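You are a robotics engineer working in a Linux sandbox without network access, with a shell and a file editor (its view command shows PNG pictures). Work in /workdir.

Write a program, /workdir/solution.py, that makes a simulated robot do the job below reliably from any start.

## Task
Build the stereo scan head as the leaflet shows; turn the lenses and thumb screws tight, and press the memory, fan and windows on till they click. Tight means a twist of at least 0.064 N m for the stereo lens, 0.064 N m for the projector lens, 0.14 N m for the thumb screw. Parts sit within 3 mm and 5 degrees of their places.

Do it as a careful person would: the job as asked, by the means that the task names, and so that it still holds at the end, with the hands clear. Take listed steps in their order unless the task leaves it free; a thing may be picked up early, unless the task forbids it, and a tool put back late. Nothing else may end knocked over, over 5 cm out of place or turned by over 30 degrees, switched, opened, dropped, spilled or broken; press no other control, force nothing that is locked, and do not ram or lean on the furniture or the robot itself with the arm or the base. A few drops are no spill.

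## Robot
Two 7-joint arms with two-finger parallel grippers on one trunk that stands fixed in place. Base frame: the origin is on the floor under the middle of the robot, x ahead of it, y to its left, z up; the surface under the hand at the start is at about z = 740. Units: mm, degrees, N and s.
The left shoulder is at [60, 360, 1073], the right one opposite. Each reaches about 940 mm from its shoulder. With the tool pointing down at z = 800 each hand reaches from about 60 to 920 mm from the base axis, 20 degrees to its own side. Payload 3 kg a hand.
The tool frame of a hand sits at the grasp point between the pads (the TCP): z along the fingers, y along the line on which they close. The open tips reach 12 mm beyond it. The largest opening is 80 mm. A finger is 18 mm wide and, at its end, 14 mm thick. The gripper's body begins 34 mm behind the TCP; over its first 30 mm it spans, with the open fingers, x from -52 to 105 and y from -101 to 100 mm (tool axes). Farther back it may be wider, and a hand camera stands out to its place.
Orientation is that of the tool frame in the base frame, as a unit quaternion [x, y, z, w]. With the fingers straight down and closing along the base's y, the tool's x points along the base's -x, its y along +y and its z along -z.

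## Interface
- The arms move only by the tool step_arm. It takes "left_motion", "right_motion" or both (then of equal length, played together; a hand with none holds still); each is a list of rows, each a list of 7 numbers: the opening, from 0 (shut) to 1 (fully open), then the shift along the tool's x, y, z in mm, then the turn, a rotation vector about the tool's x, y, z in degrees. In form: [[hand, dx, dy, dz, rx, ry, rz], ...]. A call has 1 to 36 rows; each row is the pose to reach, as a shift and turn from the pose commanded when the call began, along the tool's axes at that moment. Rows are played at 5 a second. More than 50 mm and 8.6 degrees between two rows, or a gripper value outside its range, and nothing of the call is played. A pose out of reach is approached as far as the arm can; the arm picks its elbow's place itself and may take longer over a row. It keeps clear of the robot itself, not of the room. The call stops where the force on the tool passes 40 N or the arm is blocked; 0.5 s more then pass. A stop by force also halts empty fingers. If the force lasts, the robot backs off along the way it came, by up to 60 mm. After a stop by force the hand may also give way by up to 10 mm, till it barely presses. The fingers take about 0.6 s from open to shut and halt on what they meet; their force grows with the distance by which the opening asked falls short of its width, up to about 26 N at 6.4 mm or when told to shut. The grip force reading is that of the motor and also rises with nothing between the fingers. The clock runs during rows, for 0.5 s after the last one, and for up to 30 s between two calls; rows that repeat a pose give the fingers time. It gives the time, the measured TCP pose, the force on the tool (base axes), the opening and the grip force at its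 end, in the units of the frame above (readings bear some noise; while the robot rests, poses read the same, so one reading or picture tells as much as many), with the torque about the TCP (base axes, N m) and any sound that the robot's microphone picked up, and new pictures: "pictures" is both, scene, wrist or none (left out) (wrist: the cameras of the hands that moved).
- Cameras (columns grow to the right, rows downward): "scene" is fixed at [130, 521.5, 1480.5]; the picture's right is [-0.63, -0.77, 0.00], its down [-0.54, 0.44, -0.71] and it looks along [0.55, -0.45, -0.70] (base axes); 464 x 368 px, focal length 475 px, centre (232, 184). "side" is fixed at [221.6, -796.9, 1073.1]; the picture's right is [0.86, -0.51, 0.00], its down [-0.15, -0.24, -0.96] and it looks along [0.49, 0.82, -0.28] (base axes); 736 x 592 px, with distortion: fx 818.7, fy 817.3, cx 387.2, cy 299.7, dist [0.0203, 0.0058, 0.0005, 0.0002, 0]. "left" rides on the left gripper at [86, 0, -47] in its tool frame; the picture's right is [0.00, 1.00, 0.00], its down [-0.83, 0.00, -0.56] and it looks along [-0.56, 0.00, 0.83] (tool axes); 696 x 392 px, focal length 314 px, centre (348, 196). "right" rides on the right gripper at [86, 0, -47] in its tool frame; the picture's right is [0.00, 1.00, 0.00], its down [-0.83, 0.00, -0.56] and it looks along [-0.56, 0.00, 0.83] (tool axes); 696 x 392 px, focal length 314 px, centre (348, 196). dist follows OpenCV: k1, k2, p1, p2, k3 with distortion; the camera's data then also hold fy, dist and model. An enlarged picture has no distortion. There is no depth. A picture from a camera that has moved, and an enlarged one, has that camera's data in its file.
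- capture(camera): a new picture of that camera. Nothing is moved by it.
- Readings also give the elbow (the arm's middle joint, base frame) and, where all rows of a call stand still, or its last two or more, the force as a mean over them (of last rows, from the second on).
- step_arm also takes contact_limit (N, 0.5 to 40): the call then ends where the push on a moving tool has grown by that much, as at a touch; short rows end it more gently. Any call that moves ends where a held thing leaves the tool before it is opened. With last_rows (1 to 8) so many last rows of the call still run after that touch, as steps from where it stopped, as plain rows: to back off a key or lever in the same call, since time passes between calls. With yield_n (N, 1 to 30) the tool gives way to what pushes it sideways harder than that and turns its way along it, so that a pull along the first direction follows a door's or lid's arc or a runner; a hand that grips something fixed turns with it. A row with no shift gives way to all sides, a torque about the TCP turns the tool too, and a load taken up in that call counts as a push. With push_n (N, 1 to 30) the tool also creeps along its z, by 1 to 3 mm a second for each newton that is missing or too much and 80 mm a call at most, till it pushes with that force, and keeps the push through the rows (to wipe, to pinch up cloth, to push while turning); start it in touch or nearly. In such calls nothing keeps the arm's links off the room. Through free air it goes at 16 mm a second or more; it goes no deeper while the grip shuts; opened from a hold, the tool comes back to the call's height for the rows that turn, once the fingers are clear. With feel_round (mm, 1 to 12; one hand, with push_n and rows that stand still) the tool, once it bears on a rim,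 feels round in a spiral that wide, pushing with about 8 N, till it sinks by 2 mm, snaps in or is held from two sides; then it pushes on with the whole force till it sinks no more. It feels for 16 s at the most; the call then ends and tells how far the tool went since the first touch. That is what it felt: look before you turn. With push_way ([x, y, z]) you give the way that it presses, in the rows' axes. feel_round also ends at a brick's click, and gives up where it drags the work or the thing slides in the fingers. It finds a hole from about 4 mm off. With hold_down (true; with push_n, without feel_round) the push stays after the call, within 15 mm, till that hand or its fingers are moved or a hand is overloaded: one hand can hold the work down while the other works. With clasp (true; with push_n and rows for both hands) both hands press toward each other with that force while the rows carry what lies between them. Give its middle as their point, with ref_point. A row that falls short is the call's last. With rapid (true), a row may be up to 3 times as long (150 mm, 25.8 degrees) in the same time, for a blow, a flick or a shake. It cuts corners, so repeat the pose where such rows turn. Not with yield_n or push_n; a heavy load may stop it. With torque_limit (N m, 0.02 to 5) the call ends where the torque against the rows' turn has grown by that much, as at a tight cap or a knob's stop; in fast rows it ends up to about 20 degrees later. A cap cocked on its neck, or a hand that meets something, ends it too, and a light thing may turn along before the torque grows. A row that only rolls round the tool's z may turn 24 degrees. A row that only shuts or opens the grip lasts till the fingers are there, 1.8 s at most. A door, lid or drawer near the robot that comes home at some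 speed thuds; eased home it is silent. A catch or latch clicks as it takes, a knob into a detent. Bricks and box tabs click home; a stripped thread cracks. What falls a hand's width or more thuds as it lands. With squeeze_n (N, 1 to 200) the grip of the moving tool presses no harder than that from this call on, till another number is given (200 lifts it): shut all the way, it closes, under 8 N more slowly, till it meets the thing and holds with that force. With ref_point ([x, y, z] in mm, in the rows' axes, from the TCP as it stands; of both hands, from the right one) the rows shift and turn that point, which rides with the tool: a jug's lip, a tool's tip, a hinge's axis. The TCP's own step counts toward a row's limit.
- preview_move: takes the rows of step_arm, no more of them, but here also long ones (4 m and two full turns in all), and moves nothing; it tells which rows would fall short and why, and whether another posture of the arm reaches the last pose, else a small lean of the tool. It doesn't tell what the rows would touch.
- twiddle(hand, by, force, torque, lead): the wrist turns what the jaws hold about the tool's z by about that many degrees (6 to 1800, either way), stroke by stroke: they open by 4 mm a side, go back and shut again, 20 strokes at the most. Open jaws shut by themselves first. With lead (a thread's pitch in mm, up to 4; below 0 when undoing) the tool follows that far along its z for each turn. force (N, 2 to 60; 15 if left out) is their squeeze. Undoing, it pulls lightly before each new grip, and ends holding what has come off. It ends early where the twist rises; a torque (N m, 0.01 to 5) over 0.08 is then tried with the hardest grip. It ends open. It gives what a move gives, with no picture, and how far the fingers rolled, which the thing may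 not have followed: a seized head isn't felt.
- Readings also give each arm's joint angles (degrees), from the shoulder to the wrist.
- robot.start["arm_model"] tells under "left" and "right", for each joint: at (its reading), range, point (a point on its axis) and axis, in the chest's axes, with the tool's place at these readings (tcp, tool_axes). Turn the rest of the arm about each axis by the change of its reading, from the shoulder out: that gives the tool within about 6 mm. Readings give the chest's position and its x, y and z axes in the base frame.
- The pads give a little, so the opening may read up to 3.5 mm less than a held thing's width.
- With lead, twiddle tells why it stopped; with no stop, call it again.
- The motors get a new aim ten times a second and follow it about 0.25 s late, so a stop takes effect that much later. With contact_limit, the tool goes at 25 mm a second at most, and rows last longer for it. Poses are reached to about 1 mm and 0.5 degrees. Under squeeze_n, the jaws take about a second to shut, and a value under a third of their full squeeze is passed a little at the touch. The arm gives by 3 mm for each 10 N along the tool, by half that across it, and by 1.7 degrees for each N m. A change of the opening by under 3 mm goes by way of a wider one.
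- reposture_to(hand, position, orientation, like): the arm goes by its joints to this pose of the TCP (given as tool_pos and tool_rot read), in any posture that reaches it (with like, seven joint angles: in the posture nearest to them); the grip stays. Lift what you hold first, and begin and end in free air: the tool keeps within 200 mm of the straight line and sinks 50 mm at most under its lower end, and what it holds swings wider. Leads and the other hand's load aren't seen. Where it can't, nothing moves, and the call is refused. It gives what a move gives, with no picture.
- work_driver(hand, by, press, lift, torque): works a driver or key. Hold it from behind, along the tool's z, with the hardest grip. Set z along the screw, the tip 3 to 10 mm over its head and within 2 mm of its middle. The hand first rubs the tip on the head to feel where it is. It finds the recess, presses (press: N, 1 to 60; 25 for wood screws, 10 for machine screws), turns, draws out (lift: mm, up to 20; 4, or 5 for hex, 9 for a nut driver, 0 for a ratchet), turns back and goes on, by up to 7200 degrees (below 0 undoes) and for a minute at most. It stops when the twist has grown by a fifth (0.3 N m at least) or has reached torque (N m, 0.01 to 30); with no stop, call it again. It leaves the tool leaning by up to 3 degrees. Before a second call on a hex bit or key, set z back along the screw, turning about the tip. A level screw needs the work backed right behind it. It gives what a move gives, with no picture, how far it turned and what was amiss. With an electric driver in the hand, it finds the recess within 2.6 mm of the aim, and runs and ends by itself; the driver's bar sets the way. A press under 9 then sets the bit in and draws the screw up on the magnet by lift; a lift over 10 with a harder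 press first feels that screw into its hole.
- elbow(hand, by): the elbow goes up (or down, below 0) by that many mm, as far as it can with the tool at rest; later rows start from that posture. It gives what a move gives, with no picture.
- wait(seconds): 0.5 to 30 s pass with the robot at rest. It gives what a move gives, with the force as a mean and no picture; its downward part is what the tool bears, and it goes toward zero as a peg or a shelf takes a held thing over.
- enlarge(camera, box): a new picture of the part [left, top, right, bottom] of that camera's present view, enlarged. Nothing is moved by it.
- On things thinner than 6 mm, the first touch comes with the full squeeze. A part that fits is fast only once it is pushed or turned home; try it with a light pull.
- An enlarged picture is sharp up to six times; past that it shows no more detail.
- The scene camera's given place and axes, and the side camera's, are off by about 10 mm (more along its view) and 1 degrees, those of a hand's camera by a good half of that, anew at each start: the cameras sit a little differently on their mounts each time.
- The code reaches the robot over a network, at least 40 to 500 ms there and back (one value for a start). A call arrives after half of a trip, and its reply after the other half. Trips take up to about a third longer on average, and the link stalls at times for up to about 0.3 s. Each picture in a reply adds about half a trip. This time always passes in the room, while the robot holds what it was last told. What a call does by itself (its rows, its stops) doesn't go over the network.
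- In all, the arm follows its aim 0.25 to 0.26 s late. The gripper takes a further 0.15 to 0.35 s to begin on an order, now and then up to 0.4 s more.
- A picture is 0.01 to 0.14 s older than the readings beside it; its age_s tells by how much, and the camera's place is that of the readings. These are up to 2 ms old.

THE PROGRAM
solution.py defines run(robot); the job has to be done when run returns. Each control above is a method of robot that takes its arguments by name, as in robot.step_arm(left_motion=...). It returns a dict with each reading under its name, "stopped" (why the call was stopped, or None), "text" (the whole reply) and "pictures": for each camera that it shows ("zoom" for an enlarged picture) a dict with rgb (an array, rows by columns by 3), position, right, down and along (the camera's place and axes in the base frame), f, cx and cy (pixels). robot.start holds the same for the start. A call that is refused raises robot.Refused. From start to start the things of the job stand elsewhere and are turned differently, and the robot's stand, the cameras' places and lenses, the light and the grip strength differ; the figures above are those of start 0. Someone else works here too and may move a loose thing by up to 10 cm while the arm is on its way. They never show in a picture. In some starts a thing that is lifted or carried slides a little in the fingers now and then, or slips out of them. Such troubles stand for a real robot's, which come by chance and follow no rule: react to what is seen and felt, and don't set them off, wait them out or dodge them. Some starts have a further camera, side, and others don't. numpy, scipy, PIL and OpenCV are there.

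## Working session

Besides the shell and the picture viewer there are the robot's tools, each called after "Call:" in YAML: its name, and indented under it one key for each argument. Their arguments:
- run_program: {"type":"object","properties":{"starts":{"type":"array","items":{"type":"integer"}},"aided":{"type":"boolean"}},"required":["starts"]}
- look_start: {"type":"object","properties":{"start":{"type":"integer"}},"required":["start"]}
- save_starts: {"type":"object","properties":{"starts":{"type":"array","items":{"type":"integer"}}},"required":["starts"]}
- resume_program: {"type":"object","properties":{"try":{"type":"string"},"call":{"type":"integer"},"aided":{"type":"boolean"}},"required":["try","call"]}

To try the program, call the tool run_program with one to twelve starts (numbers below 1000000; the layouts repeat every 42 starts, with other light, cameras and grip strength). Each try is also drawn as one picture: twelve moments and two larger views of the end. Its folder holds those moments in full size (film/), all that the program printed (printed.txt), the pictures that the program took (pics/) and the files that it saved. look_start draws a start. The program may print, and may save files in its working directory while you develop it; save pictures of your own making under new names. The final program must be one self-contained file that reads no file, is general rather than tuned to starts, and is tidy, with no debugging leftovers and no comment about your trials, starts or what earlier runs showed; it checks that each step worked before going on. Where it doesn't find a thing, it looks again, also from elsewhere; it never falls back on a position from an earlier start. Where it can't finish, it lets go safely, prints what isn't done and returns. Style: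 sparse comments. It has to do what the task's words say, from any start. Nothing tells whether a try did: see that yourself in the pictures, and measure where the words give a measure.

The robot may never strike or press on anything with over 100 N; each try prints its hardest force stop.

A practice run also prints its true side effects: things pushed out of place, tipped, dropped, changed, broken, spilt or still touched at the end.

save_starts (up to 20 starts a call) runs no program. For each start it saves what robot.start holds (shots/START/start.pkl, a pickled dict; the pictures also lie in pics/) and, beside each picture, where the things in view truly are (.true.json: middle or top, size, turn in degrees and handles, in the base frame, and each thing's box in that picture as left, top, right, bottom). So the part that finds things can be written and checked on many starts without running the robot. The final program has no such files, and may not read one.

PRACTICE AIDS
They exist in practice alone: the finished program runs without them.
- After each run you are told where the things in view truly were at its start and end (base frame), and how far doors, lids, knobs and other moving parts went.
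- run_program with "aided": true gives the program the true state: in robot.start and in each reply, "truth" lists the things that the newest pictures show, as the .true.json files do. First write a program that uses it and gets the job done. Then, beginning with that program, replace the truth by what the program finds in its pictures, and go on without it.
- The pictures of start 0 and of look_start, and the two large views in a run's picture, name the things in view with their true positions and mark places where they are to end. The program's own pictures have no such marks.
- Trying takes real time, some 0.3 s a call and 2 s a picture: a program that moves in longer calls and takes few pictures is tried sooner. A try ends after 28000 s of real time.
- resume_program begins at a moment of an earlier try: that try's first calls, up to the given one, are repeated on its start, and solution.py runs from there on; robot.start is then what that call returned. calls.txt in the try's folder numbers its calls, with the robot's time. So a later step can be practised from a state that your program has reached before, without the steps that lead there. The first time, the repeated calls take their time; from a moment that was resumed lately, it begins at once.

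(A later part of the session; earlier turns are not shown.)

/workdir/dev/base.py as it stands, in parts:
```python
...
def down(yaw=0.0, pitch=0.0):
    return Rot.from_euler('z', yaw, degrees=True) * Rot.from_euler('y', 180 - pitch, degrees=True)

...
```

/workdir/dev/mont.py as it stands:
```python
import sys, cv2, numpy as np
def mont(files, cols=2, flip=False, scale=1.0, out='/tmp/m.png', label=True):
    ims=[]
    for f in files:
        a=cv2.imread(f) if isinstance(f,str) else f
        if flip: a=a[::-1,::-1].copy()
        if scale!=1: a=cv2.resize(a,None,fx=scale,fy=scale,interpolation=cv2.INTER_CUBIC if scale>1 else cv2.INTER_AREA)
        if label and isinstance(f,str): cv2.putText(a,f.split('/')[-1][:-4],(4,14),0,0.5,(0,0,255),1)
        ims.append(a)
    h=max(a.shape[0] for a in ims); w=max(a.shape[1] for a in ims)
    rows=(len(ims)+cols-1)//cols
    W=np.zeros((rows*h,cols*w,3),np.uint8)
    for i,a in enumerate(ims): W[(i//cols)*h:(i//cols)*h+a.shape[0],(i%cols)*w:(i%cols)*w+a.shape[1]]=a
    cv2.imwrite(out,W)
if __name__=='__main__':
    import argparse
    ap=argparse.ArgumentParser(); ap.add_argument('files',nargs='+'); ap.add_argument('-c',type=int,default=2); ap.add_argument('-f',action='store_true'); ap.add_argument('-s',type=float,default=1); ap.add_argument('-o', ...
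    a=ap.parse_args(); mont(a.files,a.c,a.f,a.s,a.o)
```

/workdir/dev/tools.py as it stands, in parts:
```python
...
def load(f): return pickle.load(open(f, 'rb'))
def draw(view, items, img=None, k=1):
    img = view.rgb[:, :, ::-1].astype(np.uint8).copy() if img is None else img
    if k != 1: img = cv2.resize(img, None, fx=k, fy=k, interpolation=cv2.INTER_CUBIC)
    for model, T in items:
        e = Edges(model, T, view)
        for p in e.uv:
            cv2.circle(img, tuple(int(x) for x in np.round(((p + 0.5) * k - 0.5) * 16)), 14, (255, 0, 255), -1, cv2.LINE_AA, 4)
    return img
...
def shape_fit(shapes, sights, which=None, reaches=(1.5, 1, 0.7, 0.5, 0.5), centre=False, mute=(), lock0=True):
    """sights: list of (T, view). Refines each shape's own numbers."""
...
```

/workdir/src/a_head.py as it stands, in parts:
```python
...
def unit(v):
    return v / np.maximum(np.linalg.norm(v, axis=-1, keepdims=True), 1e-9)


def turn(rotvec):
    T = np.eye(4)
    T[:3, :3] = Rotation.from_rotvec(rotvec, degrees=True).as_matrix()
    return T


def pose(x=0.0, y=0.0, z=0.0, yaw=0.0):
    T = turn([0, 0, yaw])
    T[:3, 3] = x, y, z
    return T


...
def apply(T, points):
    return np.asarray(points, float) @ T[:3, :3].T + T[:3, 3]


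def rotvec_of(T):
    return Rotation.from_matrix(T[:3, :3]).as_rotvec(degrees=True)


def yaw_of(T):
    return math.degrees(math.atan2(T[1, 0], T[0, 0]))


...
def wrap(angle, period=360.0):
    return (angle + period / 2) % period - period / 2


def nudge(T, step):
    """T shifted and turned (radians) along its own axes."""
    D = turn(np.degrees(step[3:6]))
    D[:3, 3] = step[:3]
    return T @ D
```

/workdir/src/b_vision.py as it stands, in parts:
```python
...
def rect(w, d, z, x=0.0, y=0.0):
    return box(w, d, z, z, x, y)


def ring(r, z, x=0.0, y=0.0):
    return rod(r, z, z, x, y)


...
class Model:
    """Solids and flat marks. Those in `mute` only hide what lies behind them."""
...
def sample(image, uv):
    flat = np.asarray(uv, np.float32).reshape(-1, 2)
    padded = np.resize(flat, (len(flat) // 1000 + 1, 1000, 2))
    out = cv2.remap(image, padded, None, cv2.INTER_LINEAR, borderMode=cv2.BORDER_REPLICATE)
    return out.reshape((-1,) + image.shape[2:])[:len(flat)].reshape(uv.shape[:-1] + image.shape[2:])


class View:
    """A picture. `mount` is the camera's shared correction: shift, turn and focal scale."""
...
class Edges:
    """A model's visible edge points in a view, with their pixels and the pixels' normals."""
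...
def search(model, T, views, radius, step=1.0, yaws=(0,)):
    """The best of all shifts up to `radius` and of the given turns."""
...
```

View /tmp/m.png

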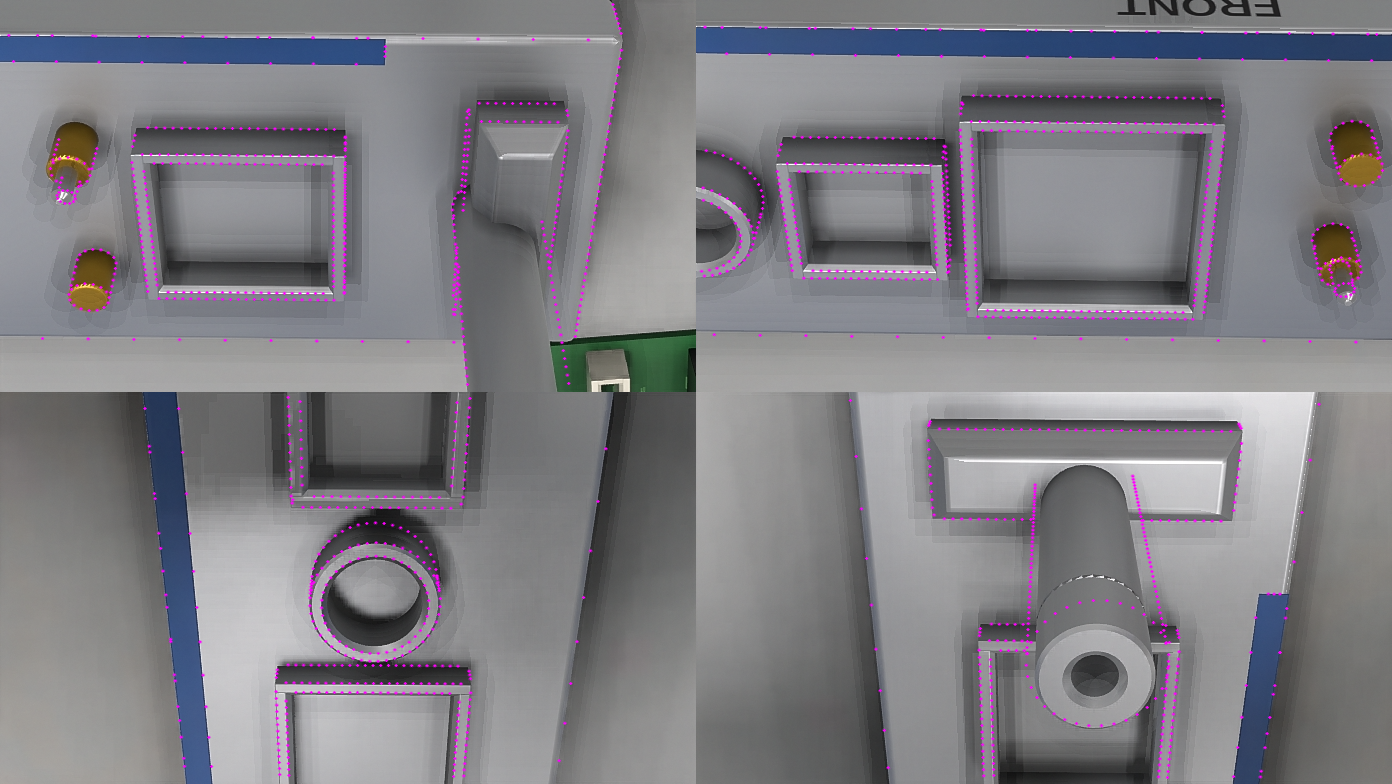

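```bash
cd /workdir/dev
cat > o3.py <<'EOF'
from tools import *
D='/workdir/runs/005_start0/'
sh,mount,poses=load('cal1.pkl'); z0=poses['ch'][2,3]
Z=lambda n,m=mount:[View(load(D+f'{n}z_{t}.pkl'),m) for t in 'abc']
ims=[]
def go(name,views,T,shapes,centre=False,srch=0,which=None,yaws=(0,)):
    m=Model(shapes,gap=1)
    if srch: T=search(m,T,views,srch,0.7,yaws)
    import io,contextlib
    for it in range(2):
        if not centre or (srch and it==0): T=fit(m,T,views,reaches=(1.5,1,0.7))
        if it: print(name,T[:3,3],yaw_of(T))
        with contextlib.redirect_stdout(sys.stdout if it else io.StringIO()):
            shapes=shape_fit(shapes,[(T,v) for v in views],centre=centre,which=which)
        m=Model(shapes,gap=1)
    ims.append(draw(views[1],[(m,T)]))
    return T
go('post',[View(load(D+f'ch{z}_{t}.pkl'),mount) for t in ('a0','b0','c0','d0','c4','d4','b4') for z in ('','z')],poses['ch']@pose(-0.36),[rod(7,26,84,-172),rod(7,26,84,172),ring(4,84,-172),ring(4,84,172)],True); ims.pop()
go('board',Z('board'),poses['board'],[box(78,42,0,1.6),box(33,33,1.6,11,-14),rect(30.5,30.5,11,-14),box(9.5,38,1.6,9.6,22),rect(6,34.5,9.6,22),ring(2.1,1.6,-34,-16),ring(2.1,1.6,34,9),rect(22,22,3,-14)],True)
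go('winr',Z('winr'),pose(545,320,z0),[rod(18,3,11),ring(11,11)],srch=25)
go('wing',Z('wing'),pose(640,358,z0),[rod(13,3,11),ring(6.5,11)],srch=25)
go('winw',Z('winw'),pose(775,400,z0),[rod(21,3,11),ring(14,11)],srch=25)
T=pose(879,322,z0,-98)
go('rack',Z('rack')+[View(load(D+f'rack_{t}.pkl'),mount) for t in 'abc'],T,[box(104,42,2,18),rod(10.5,20,31,-37.5),rod(10.5,20,31,2),box(3,32,24,42,38),box(10,39,18,24,38)],True)
mr,pr=load('cal0.pkl')['right']
go('lens',Z('stereolens685',mr),pr['stereolens685'],[rod(14,29,34),rod(14.8,17,29),rod(14,4,17),ring(11.5,34)])
mont(ims,2,True)
EOF
python3 o3.py
```

```text
post [696.13  22.5  737.64] -97.41431529332475
   rod c(-171.38 0.04) r 7.16 z 26.91..84.56 n=1130 good=0.30
   rod c(171.01 -0.01) r 7.03 z 27.02..83.67 n=810 good=0.34
   rod c(172.46 0.10) r 4.60 z 83.82..83.82 n=140 good=0.35
board [798.13 235.56 737.64] -89.81558630758364
   box c(0.03 -0.03) 78.53 x 42.45 z 0.54..0.92 n=807 good=0.84
   box c(-13.70 0.06) 32.22 x 33.80 z 1.86..11.00 n=692 good=0.74
   box c(-14.25 -0.05) 31.15 x 30.79 z 11.17..11.17 n=432 good=0.73
   box c(21.69 -0.08) 8.95 x 37.11 z 2.49..9.41 n=486 good=0.72
   rod c(-33.93 -16.22) r 2.17 z 1.97..1.97 n=34 good=0.90
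   rod c(34.04 8.92) r 2.13 z 1.66..1.66 n=44 good=0.93
winr [549.65 310.57 737.64] -4.814171098431326e-10
   rod c(-0.00 0.00) r 18.18 z 3.49..12.12 n=686 good=0.47
wing [635.34 362.88 737.64] 4.734907039611917e-06
   rod c(-0.00 -0.00) r 13.55 z 3.78..11.84 n=531 good=0.51
   rod c(-0.00 -0.00) r 6.60 z 11.85..11.85 n=153 good=0.50
winw [778.59 401.66 737.64] -1.56787348221897e-05
   rod c(-0.00 0.00) r 20.83 z 2.54..10.69 n=774 good=0.48
   rod c(-0.00 -0.00) r 13.81 z 10.68..10.68 n=324 good=0.43
rack [879.   322.   737.64] -98.0
   box c(0.05 0.63) 104.18 x 41.38 z -0.70..17.78 n=1282 good=0.13
   rod c(-37.72 -0.08) r 10.63 z 20.69..30.43 n=837 good=0.38
   rod c(2.22 -0.36) r 10.51 z 20.83..31.19 n=878 good=0.39
   box c(38.22 -0.53) 3.06 x 31.82 z 23.69..41.36 n=741 good=0.72
   box c(38.27 -0.33) 10.65 x 39.53 z 18.18..24.98 n=958 good=0.44
lens [ 685.64 -258.05  739.42] -107.4318742049747
   rod c(-0.00 0.00) r 13.71 z 28.49..34.30 n=341 good=0.45
   rod c(0.00 0.00) r 14.74 z 16.98..28.80 n=436 good=0.47
   rod c(0.00 -0.00) r 14.21 z 3.21..17.00 n=207 good=0.46
```

View /tmp/m.png

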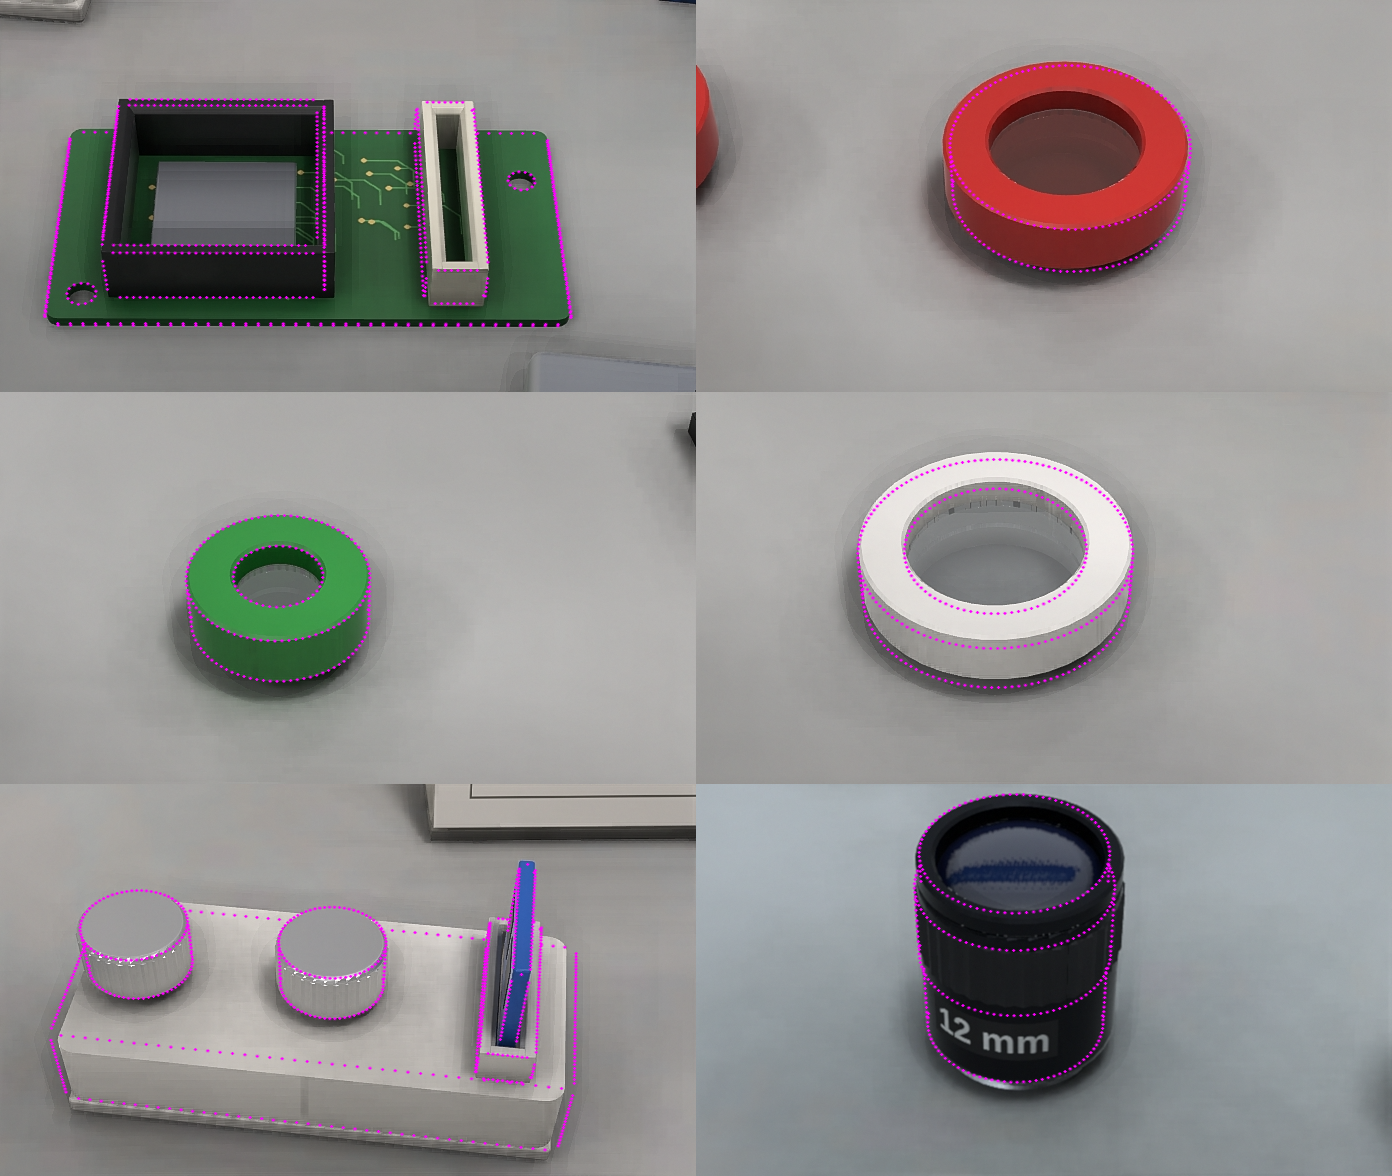

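```bash
cd /workdir/dev; cat >> tools.py <<'EOF'
def score(shapes, T, views, blur=0.25):
    m = Model(shapes, gap=1.2); tot = 0; n = 0
    for v in views:
        e = Edges(m, T, v)
        if not len(e.uv): continue
        h = np.maximum(0.9, blur * e.scale)[:, None] * e.normal
        s = np.linalg.norm(sample(v.tone, e.uv + h) - sample(v.tone, e.uv - h), axis=-1)
        tot += (s / (s + 25)).sum(); n += len(s)
    return tot / max(n, 1)
def cem(f, x0, sd, it=14, n=60, seed=0):
    rng = np.random.default_rng(seed); x = np.array(x0, float); sd = np.array(sd, float)
    for k in range(it):
        X = x + sd * rng.standard_normal((n, len(x))); X[0] = x
        b = max(0.15, float(np.median(sd)) * 0.7)
        s = np.array([f(p, b) for p in X]); E = X[np.argsort(-s)[:n // 6]]
        x = E.mean(0); sd = 0.4 * sd + 0.6 * E.std(0)
    return x, s.max()
EOF
cat > o4.py <<'EOF'
from tools import *
D='/workdir/runs/005_start0/'
sh,mount,poses=load('cal1.pkl'); z0=poses['ch'][2,3]
Z=lambda n,m=mount:[View(load(D+f'{n}z_{t}.pkl'),m) for t in 'abc']
ims=[]
def go(name,V,mk,x0,sd,show=1):
    x,s=cem(lambda p,b:score(*mk(p),V,b),x0,sd)
    print(name,x,round(float(s),2)); sh,T=mk(x)
    ims.append(draw(V[show],[(Model(sh,gap=1.5),T)])[:,100:600])
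W=lambda p:([rod(p[2],p[3],p[4]),ring(p[5],p[4])],pose(p[0],p[1],z0))
go('winr',Z('winr'),W,[549.6,311,18.5,4,12,11.5],[.7]*6)
go('wing',Z('wing'),W,[635.3,362.9,13.5,4,12,6.5],[.4]*6)
go('winw',Z('winw'),W,[779,401.7,21,4,12,14],[.7]*6)
go('rack',Z('rack'),lambda p:([box(p[3],p[4],p[5],p[6])],pose(p[0],p[1],z0,p[2])),[879,322,-98,101,39,3,19],[1]*7)
mr,pr=load('cal0.pkl')['right']; zr=739.42
go('lens',Z('stereolens685',mr),lambda p:([rod(p[2],p[3],p[4]),ring(p[5],p[4])],pose(p[0],p[1],zr)),[685,-259,14,3,34,11.5],[.7]*6)
go('plens',Z('projectorlens781',mr),lambda p:([rod(p[2],0,p[3]),ring(p[4],p[3]),ring(p[2],p[5])],pose(p[0],p[1],zr)),[781,-251,15,33,11.5,16],[.7]*6)
V=[View(load(D+f'ch{z}_{t}.pkl'),mount) for t in ('a0','b0','c0','d0','c4','d4','b4') for z in ('','z')]
go('post',V,lambda p:([rod(p[1],30,p[2],s*p[0]) for s in(-1,1)]+[ring(p[3],p[2],s*p[0]) for s in(-1,1)],poses['ch']@pose(-0.36)),[172,7,84,4],[.7]*4)
go('board',Z('board'),lambda p:([box(p[0],p[0],1.6,p[1],p[2]),box(p[3],p[4],1.6,p[5],p[6]),rect(p[3]-2*p[7],p[4]-2*p[7],p[5],p[6]),rect(p[8],p[8],p[9],p[2])],poses['board']),[34.5,11,-13,8.5,37.5,9.5,21.7,1.5,22,3],[.5]*10)
mont(ims,4,True,0.8)
EOF
time python3 o4.py
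```

```text
winr [549.15 311.23  18.46   4.94  12.96  11.59] 0.6
wing [634.65 362.81  13.52   4.41  12.38   6.62] 0.43
winw [777.6  401.61  20.55   4.98  12.92  13.62] 0.57
rack [881.8  322.17 -97.64 101.27  41.12   4.27  18.55] 0.27
lens [ 684.99 -259.03   14.99    3.64   33.87   12.19] 0.55
plens [ 780.55 -250.69   15.55   34.43   11.78   16.76] 0.41
post [169.98   6.98  83.22   2.76] 0.48
board [ 33.59  11.   -12.91   8.13  37.1    9.11  22.06   2.16  22.1    3.14] 0.58
real	1m29.983s
user	1m18.905s
sys	0m0.303s
```

View /tmp/m.png

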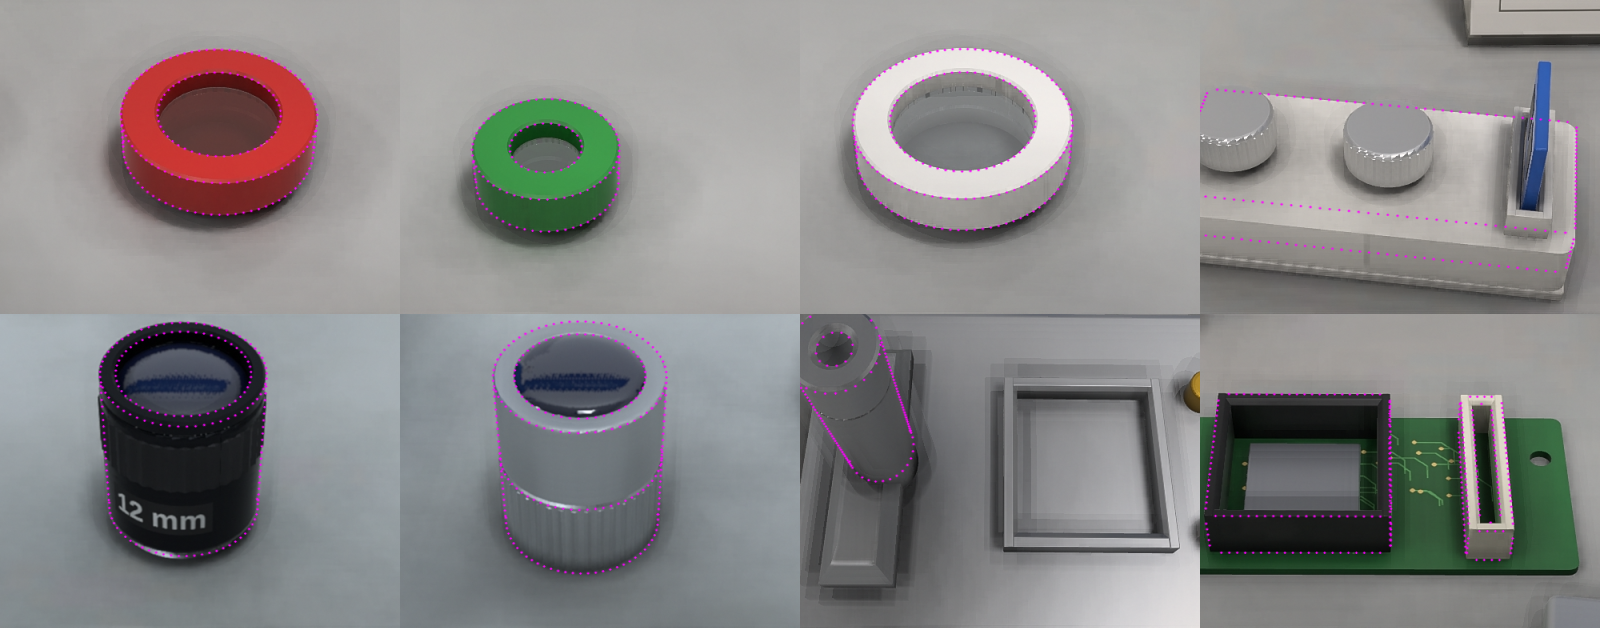

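```bash
cd /workdir
cat > src/d_arm.py <<'EOF'
# ---------------------------------------------------------------- arms

DOWN = turn([0, 180, 0])
CAMERA_AT = np.array([86.0, 0.0, -48.0])


def hand_pose(position, yaw, pitch=0.0, roll=0.0):
    """Fingers down. At yaw 0 the camera is on the robot's side; pitch swings the tips away from the camera."""
    return pose(*position, yaw) @ turn([0, -pitch, 0]) @ turn([roll, 0, 0]) @ DOWN


def lean_and_yaw(T):
    """Splits a hand's orientation into a lean (rotation vector) after a turn about the vertical."""
    up = -T[:3, 2]
    lean = unit(np.array([-up[1], up[0], 0])) * math.degrees(math.acos(np.clip(up[2], -1, 1)))
    return lean, yaw_of(turn(-lean) @ T @ DOWN)


def finger_solids(width):
    half = width / 2
    return [s for k in (-1, 1) for s in (box(20, 15, -10, 11, 0, k * (half + 7)), box(22, 22, -40, -10, 0, k * (half + 17)))]


class Arm:
    """Tracks the commanded pose (`aim`), about which the measured one (`at`) scatters."""

    def __init__(self, robot, side):
        self.robot, self.side = robot, side
        self.sign = 1 if side == 'left' else -1
        self.shoulder = np.array([60.0, 360.0 * self.sign, 1073.0])
        self.mount = np.zeros(7)
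        self.read(robot.start)
        self.opening = self.width
        self.resync()

    def read(self, reply):
        self.reply = reply
        self.at = np.eye(4)
        self.at[:3, :3] = Rotation.from_quat(reply[self.side + '_tool_rot']).as_matrix()
        self.at[:3, 3] = reply[self.side + '_tool_pos']
        self.width = reply[self.side + '_width']
        self.force = np.array(reply.get(self.side + '_mean force') or reply[self.side + '_wrist_force'], float)

    def resync(self):
        self.aim, self.doubt = self.at.copy(), np.array([4.0, 0.1])

    def wrist_turn(self, T):
        """How far the last joint is from the middle of its range at T, in degrees."""
        offset = T[:3, 3] - self.shoulder
        bearing = math.degrees(math.atan2(offset[1], offset[0]))
        return wrap(self.sign * (lean_and_yaw(T)[1] - bearing) + 45)

    def spare_reach(self, T):
        offset = T[:3, 3] - 207 * T[:3, 2] - self.shoulder
        along = offset @ T[:3, 2]
        return 717 - math.hypot(math.sqrt(offset @ offset - along ** 2) - 88, along)

    def reaches(self, T, spare=6):
        return self.spare_reach(T) > spare and abs(self.wrist_turn(T)) < 158

    def between(self, A, B, speed):
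        (lean_a, yaw_a), (lean_b, yaw_b) = lean_and_yaw(A), lean_and_yaw(B)
        spin = self.sign * (self.wrist_turn(B) - self.wrist_turn(A))
        spin += wrap(yaw_b - yaw_a - spin)
        angle = abs(spin) + np.linalg.norm(lean_b - lean_a)
        n = max(1, math.ceil(np.linalg.norm(B[:3, 3] - A[:3, 3]) / speed), math.ceil(angle / 8))
        path = []
        for t in np.arange(1, n + 1) / n:
            T = turn(lean_a + t * (lean_b - lean_a)) @ pose(yaw=yaw_a + t * spin) @ DOWN
            T[:3, 3] = A[:3, 3] + t * (B[:3, 3] - A[:3, 3])
            path.append(T)
        return path

    def play(self, path, opening=None, **options):
        """One call through the poses of `path`. Tells whether it ran to its end."""
        self.opening = self.opening if opening is None else float(np.clip(opening, 0, 80))
        steps = [inv(self.aim) @ T for T in path]
        rows = [[min(1.0, self.opening / 80)] + [float(x) for x in (*D[:3, 3], *rotvec_of(D))] for D in steps]
        self.read(self.robot.step_arm(**{self.side + '_motion': rows}, **options))
        whole = not self.reply['stopped'] and 'out of reach' not in self.reply['text']
        error = inv(path[-1]) @ self.at
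        if not whole or {'push_n', 'yield_n'} & set(options) or np.linalg.norm(error[:3, 3]) > 9:
            self.resync()
            return whole
        strides = np.linalg.norm(np.diff([self.aim[:3, 3]] + [T[:3, 3] for T in path], axis=0), axis=1)
        self.aim = path[-1].copy()
        if strides.sum() > 1 and np.linalg.norm(self.force) < 3:
            scatter = np.array([0.45 ** 2 + (0.04 * strides[-3:].max()) ** 2, 0.12 ** 2])
            self.doubt += [strides.sum() ** 2 * math.radians(1) ** 2 * self.doubt[1] + 0.005, 0.0005]
            gain = self.doubt / (self.doubt + scatter)
            self.aim = nudge(self.aim, np.r_[gain[0] * error[:3, 3], gain[1] * np.radians(rotvec_of(error))])
            self.doubt *= 1 - gain
        return True

    def move(self, *legs, speed=40.0, opening=None, **options):
        """Goes through poses; a leg may also be (pose, mm per row)."""
        path, last = [], self.aim
        for leg in legs:
            goal, stride = leg if isinstance(leg, tuple) else (leg, speed)
            path += self.between(last, goal, stride)
            last = goal
        while path:
            n = 1
            while n < min(36, len(path)) and np.linalg.norm(rotvec_of(inv(self.aim) @ path[n])) < 160:
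                n += 1
            if not self.play(path[:n], opening, **options):
                return False
            path = path[n:]
        return True

    def grip(self, opening, **options):
        self.play([self.aim] * 3, opening, **options)

    def look(self, target=None, radius=0.0):
        """A picture; enlarged round `target` where that is in view."""
        picture = None
        if target is not None:
            camera = nudge(self.at @ pose(*CAMERA_AT) @ turn([0, -34.25, 0]) @ pose(yaw=90), self.mount)
            x, y, depth = apply(inv(camera), target)
            half = max(radius * 314 / max(depth, 1), 33)
            if half < 170:
                u = np.clip(348 + 314 * x / depth, half * 1.775, 696 - half * 1.775)
                v = np.clip(196 + 314 * y / depth, half, 392 - half)
                frame = [u - half * 1.775, v - half, u + half * 1.775, v + half]
                picture = self.robot.enlarge(camera=self.side, box=[round(float(k)) for k in frame])['pictures']['zoom']
        picture = picture or self.robot.capture(camera=self.side)['pictures'][self.side]
        return View(picture, self.mount, [(self.at, finger_solids(self.width))])


EOF
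cat > dev/build.py <<'EOF'
import glob, sys
src = ''.join(open(f).read() for f in sorted(glob.glob('/workdir/src/*.py')))
for extra in sys.argv[1:]:
    src += '\n\n' + open(extra).read()
open('/workdir/solution.py', 'w').write(src.rstrip() + '\n')
compile(src, 's', 'exec')
EOF
cat > dev/x_survey.py <<'EOF'
import pickle
_init = View.__init__
def _keep(self, picture, mount, blockers=()):
    _init(self, picture, mount, blockers); self.picture = picture
View.__init__ = _keep

def run(robot):
    arms = [Arm(robot, 'left'), Arm(robot, 'right')]
    out = {'truth': robot.start.get('truth')}
    for a in arms:
        a.move(hand_pose((480, 430 * a.sign, 1030), 0))
    for a in arms:
        s = a.sign
        for i, (p, yaw, pitch) in enumerate([((540, 270 * s, 1000), 0, 0), ((690, 350 * s, 970), -90 * s, 0), ((690, 110 * s, 915), -90 * s, -10),
                              ((620, 70 * s, 915), 0, 15), ((690, 110 * s, 915), 75 * s, 0), ((680, 150 * s, 930), 75 * s, -28), ((740, 200 * s, 940), 0, 0)]):
            ok = a.move(hand_pose(p, yaw, pitch))
            if not ok: print(a.side, i, a.reply['text'][:200])
            v = a.look()
            out[a.side, i] = (v.picture, a.at, a.width)
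        a.move(hand_pose((480, 430 * a.sign, 1030), 0))
    pickle.dump(out, open('survey.pkl', 'wb'))
EOF
python3 dev/build.py dev/x_survey.py
```

```text
(no output)
```

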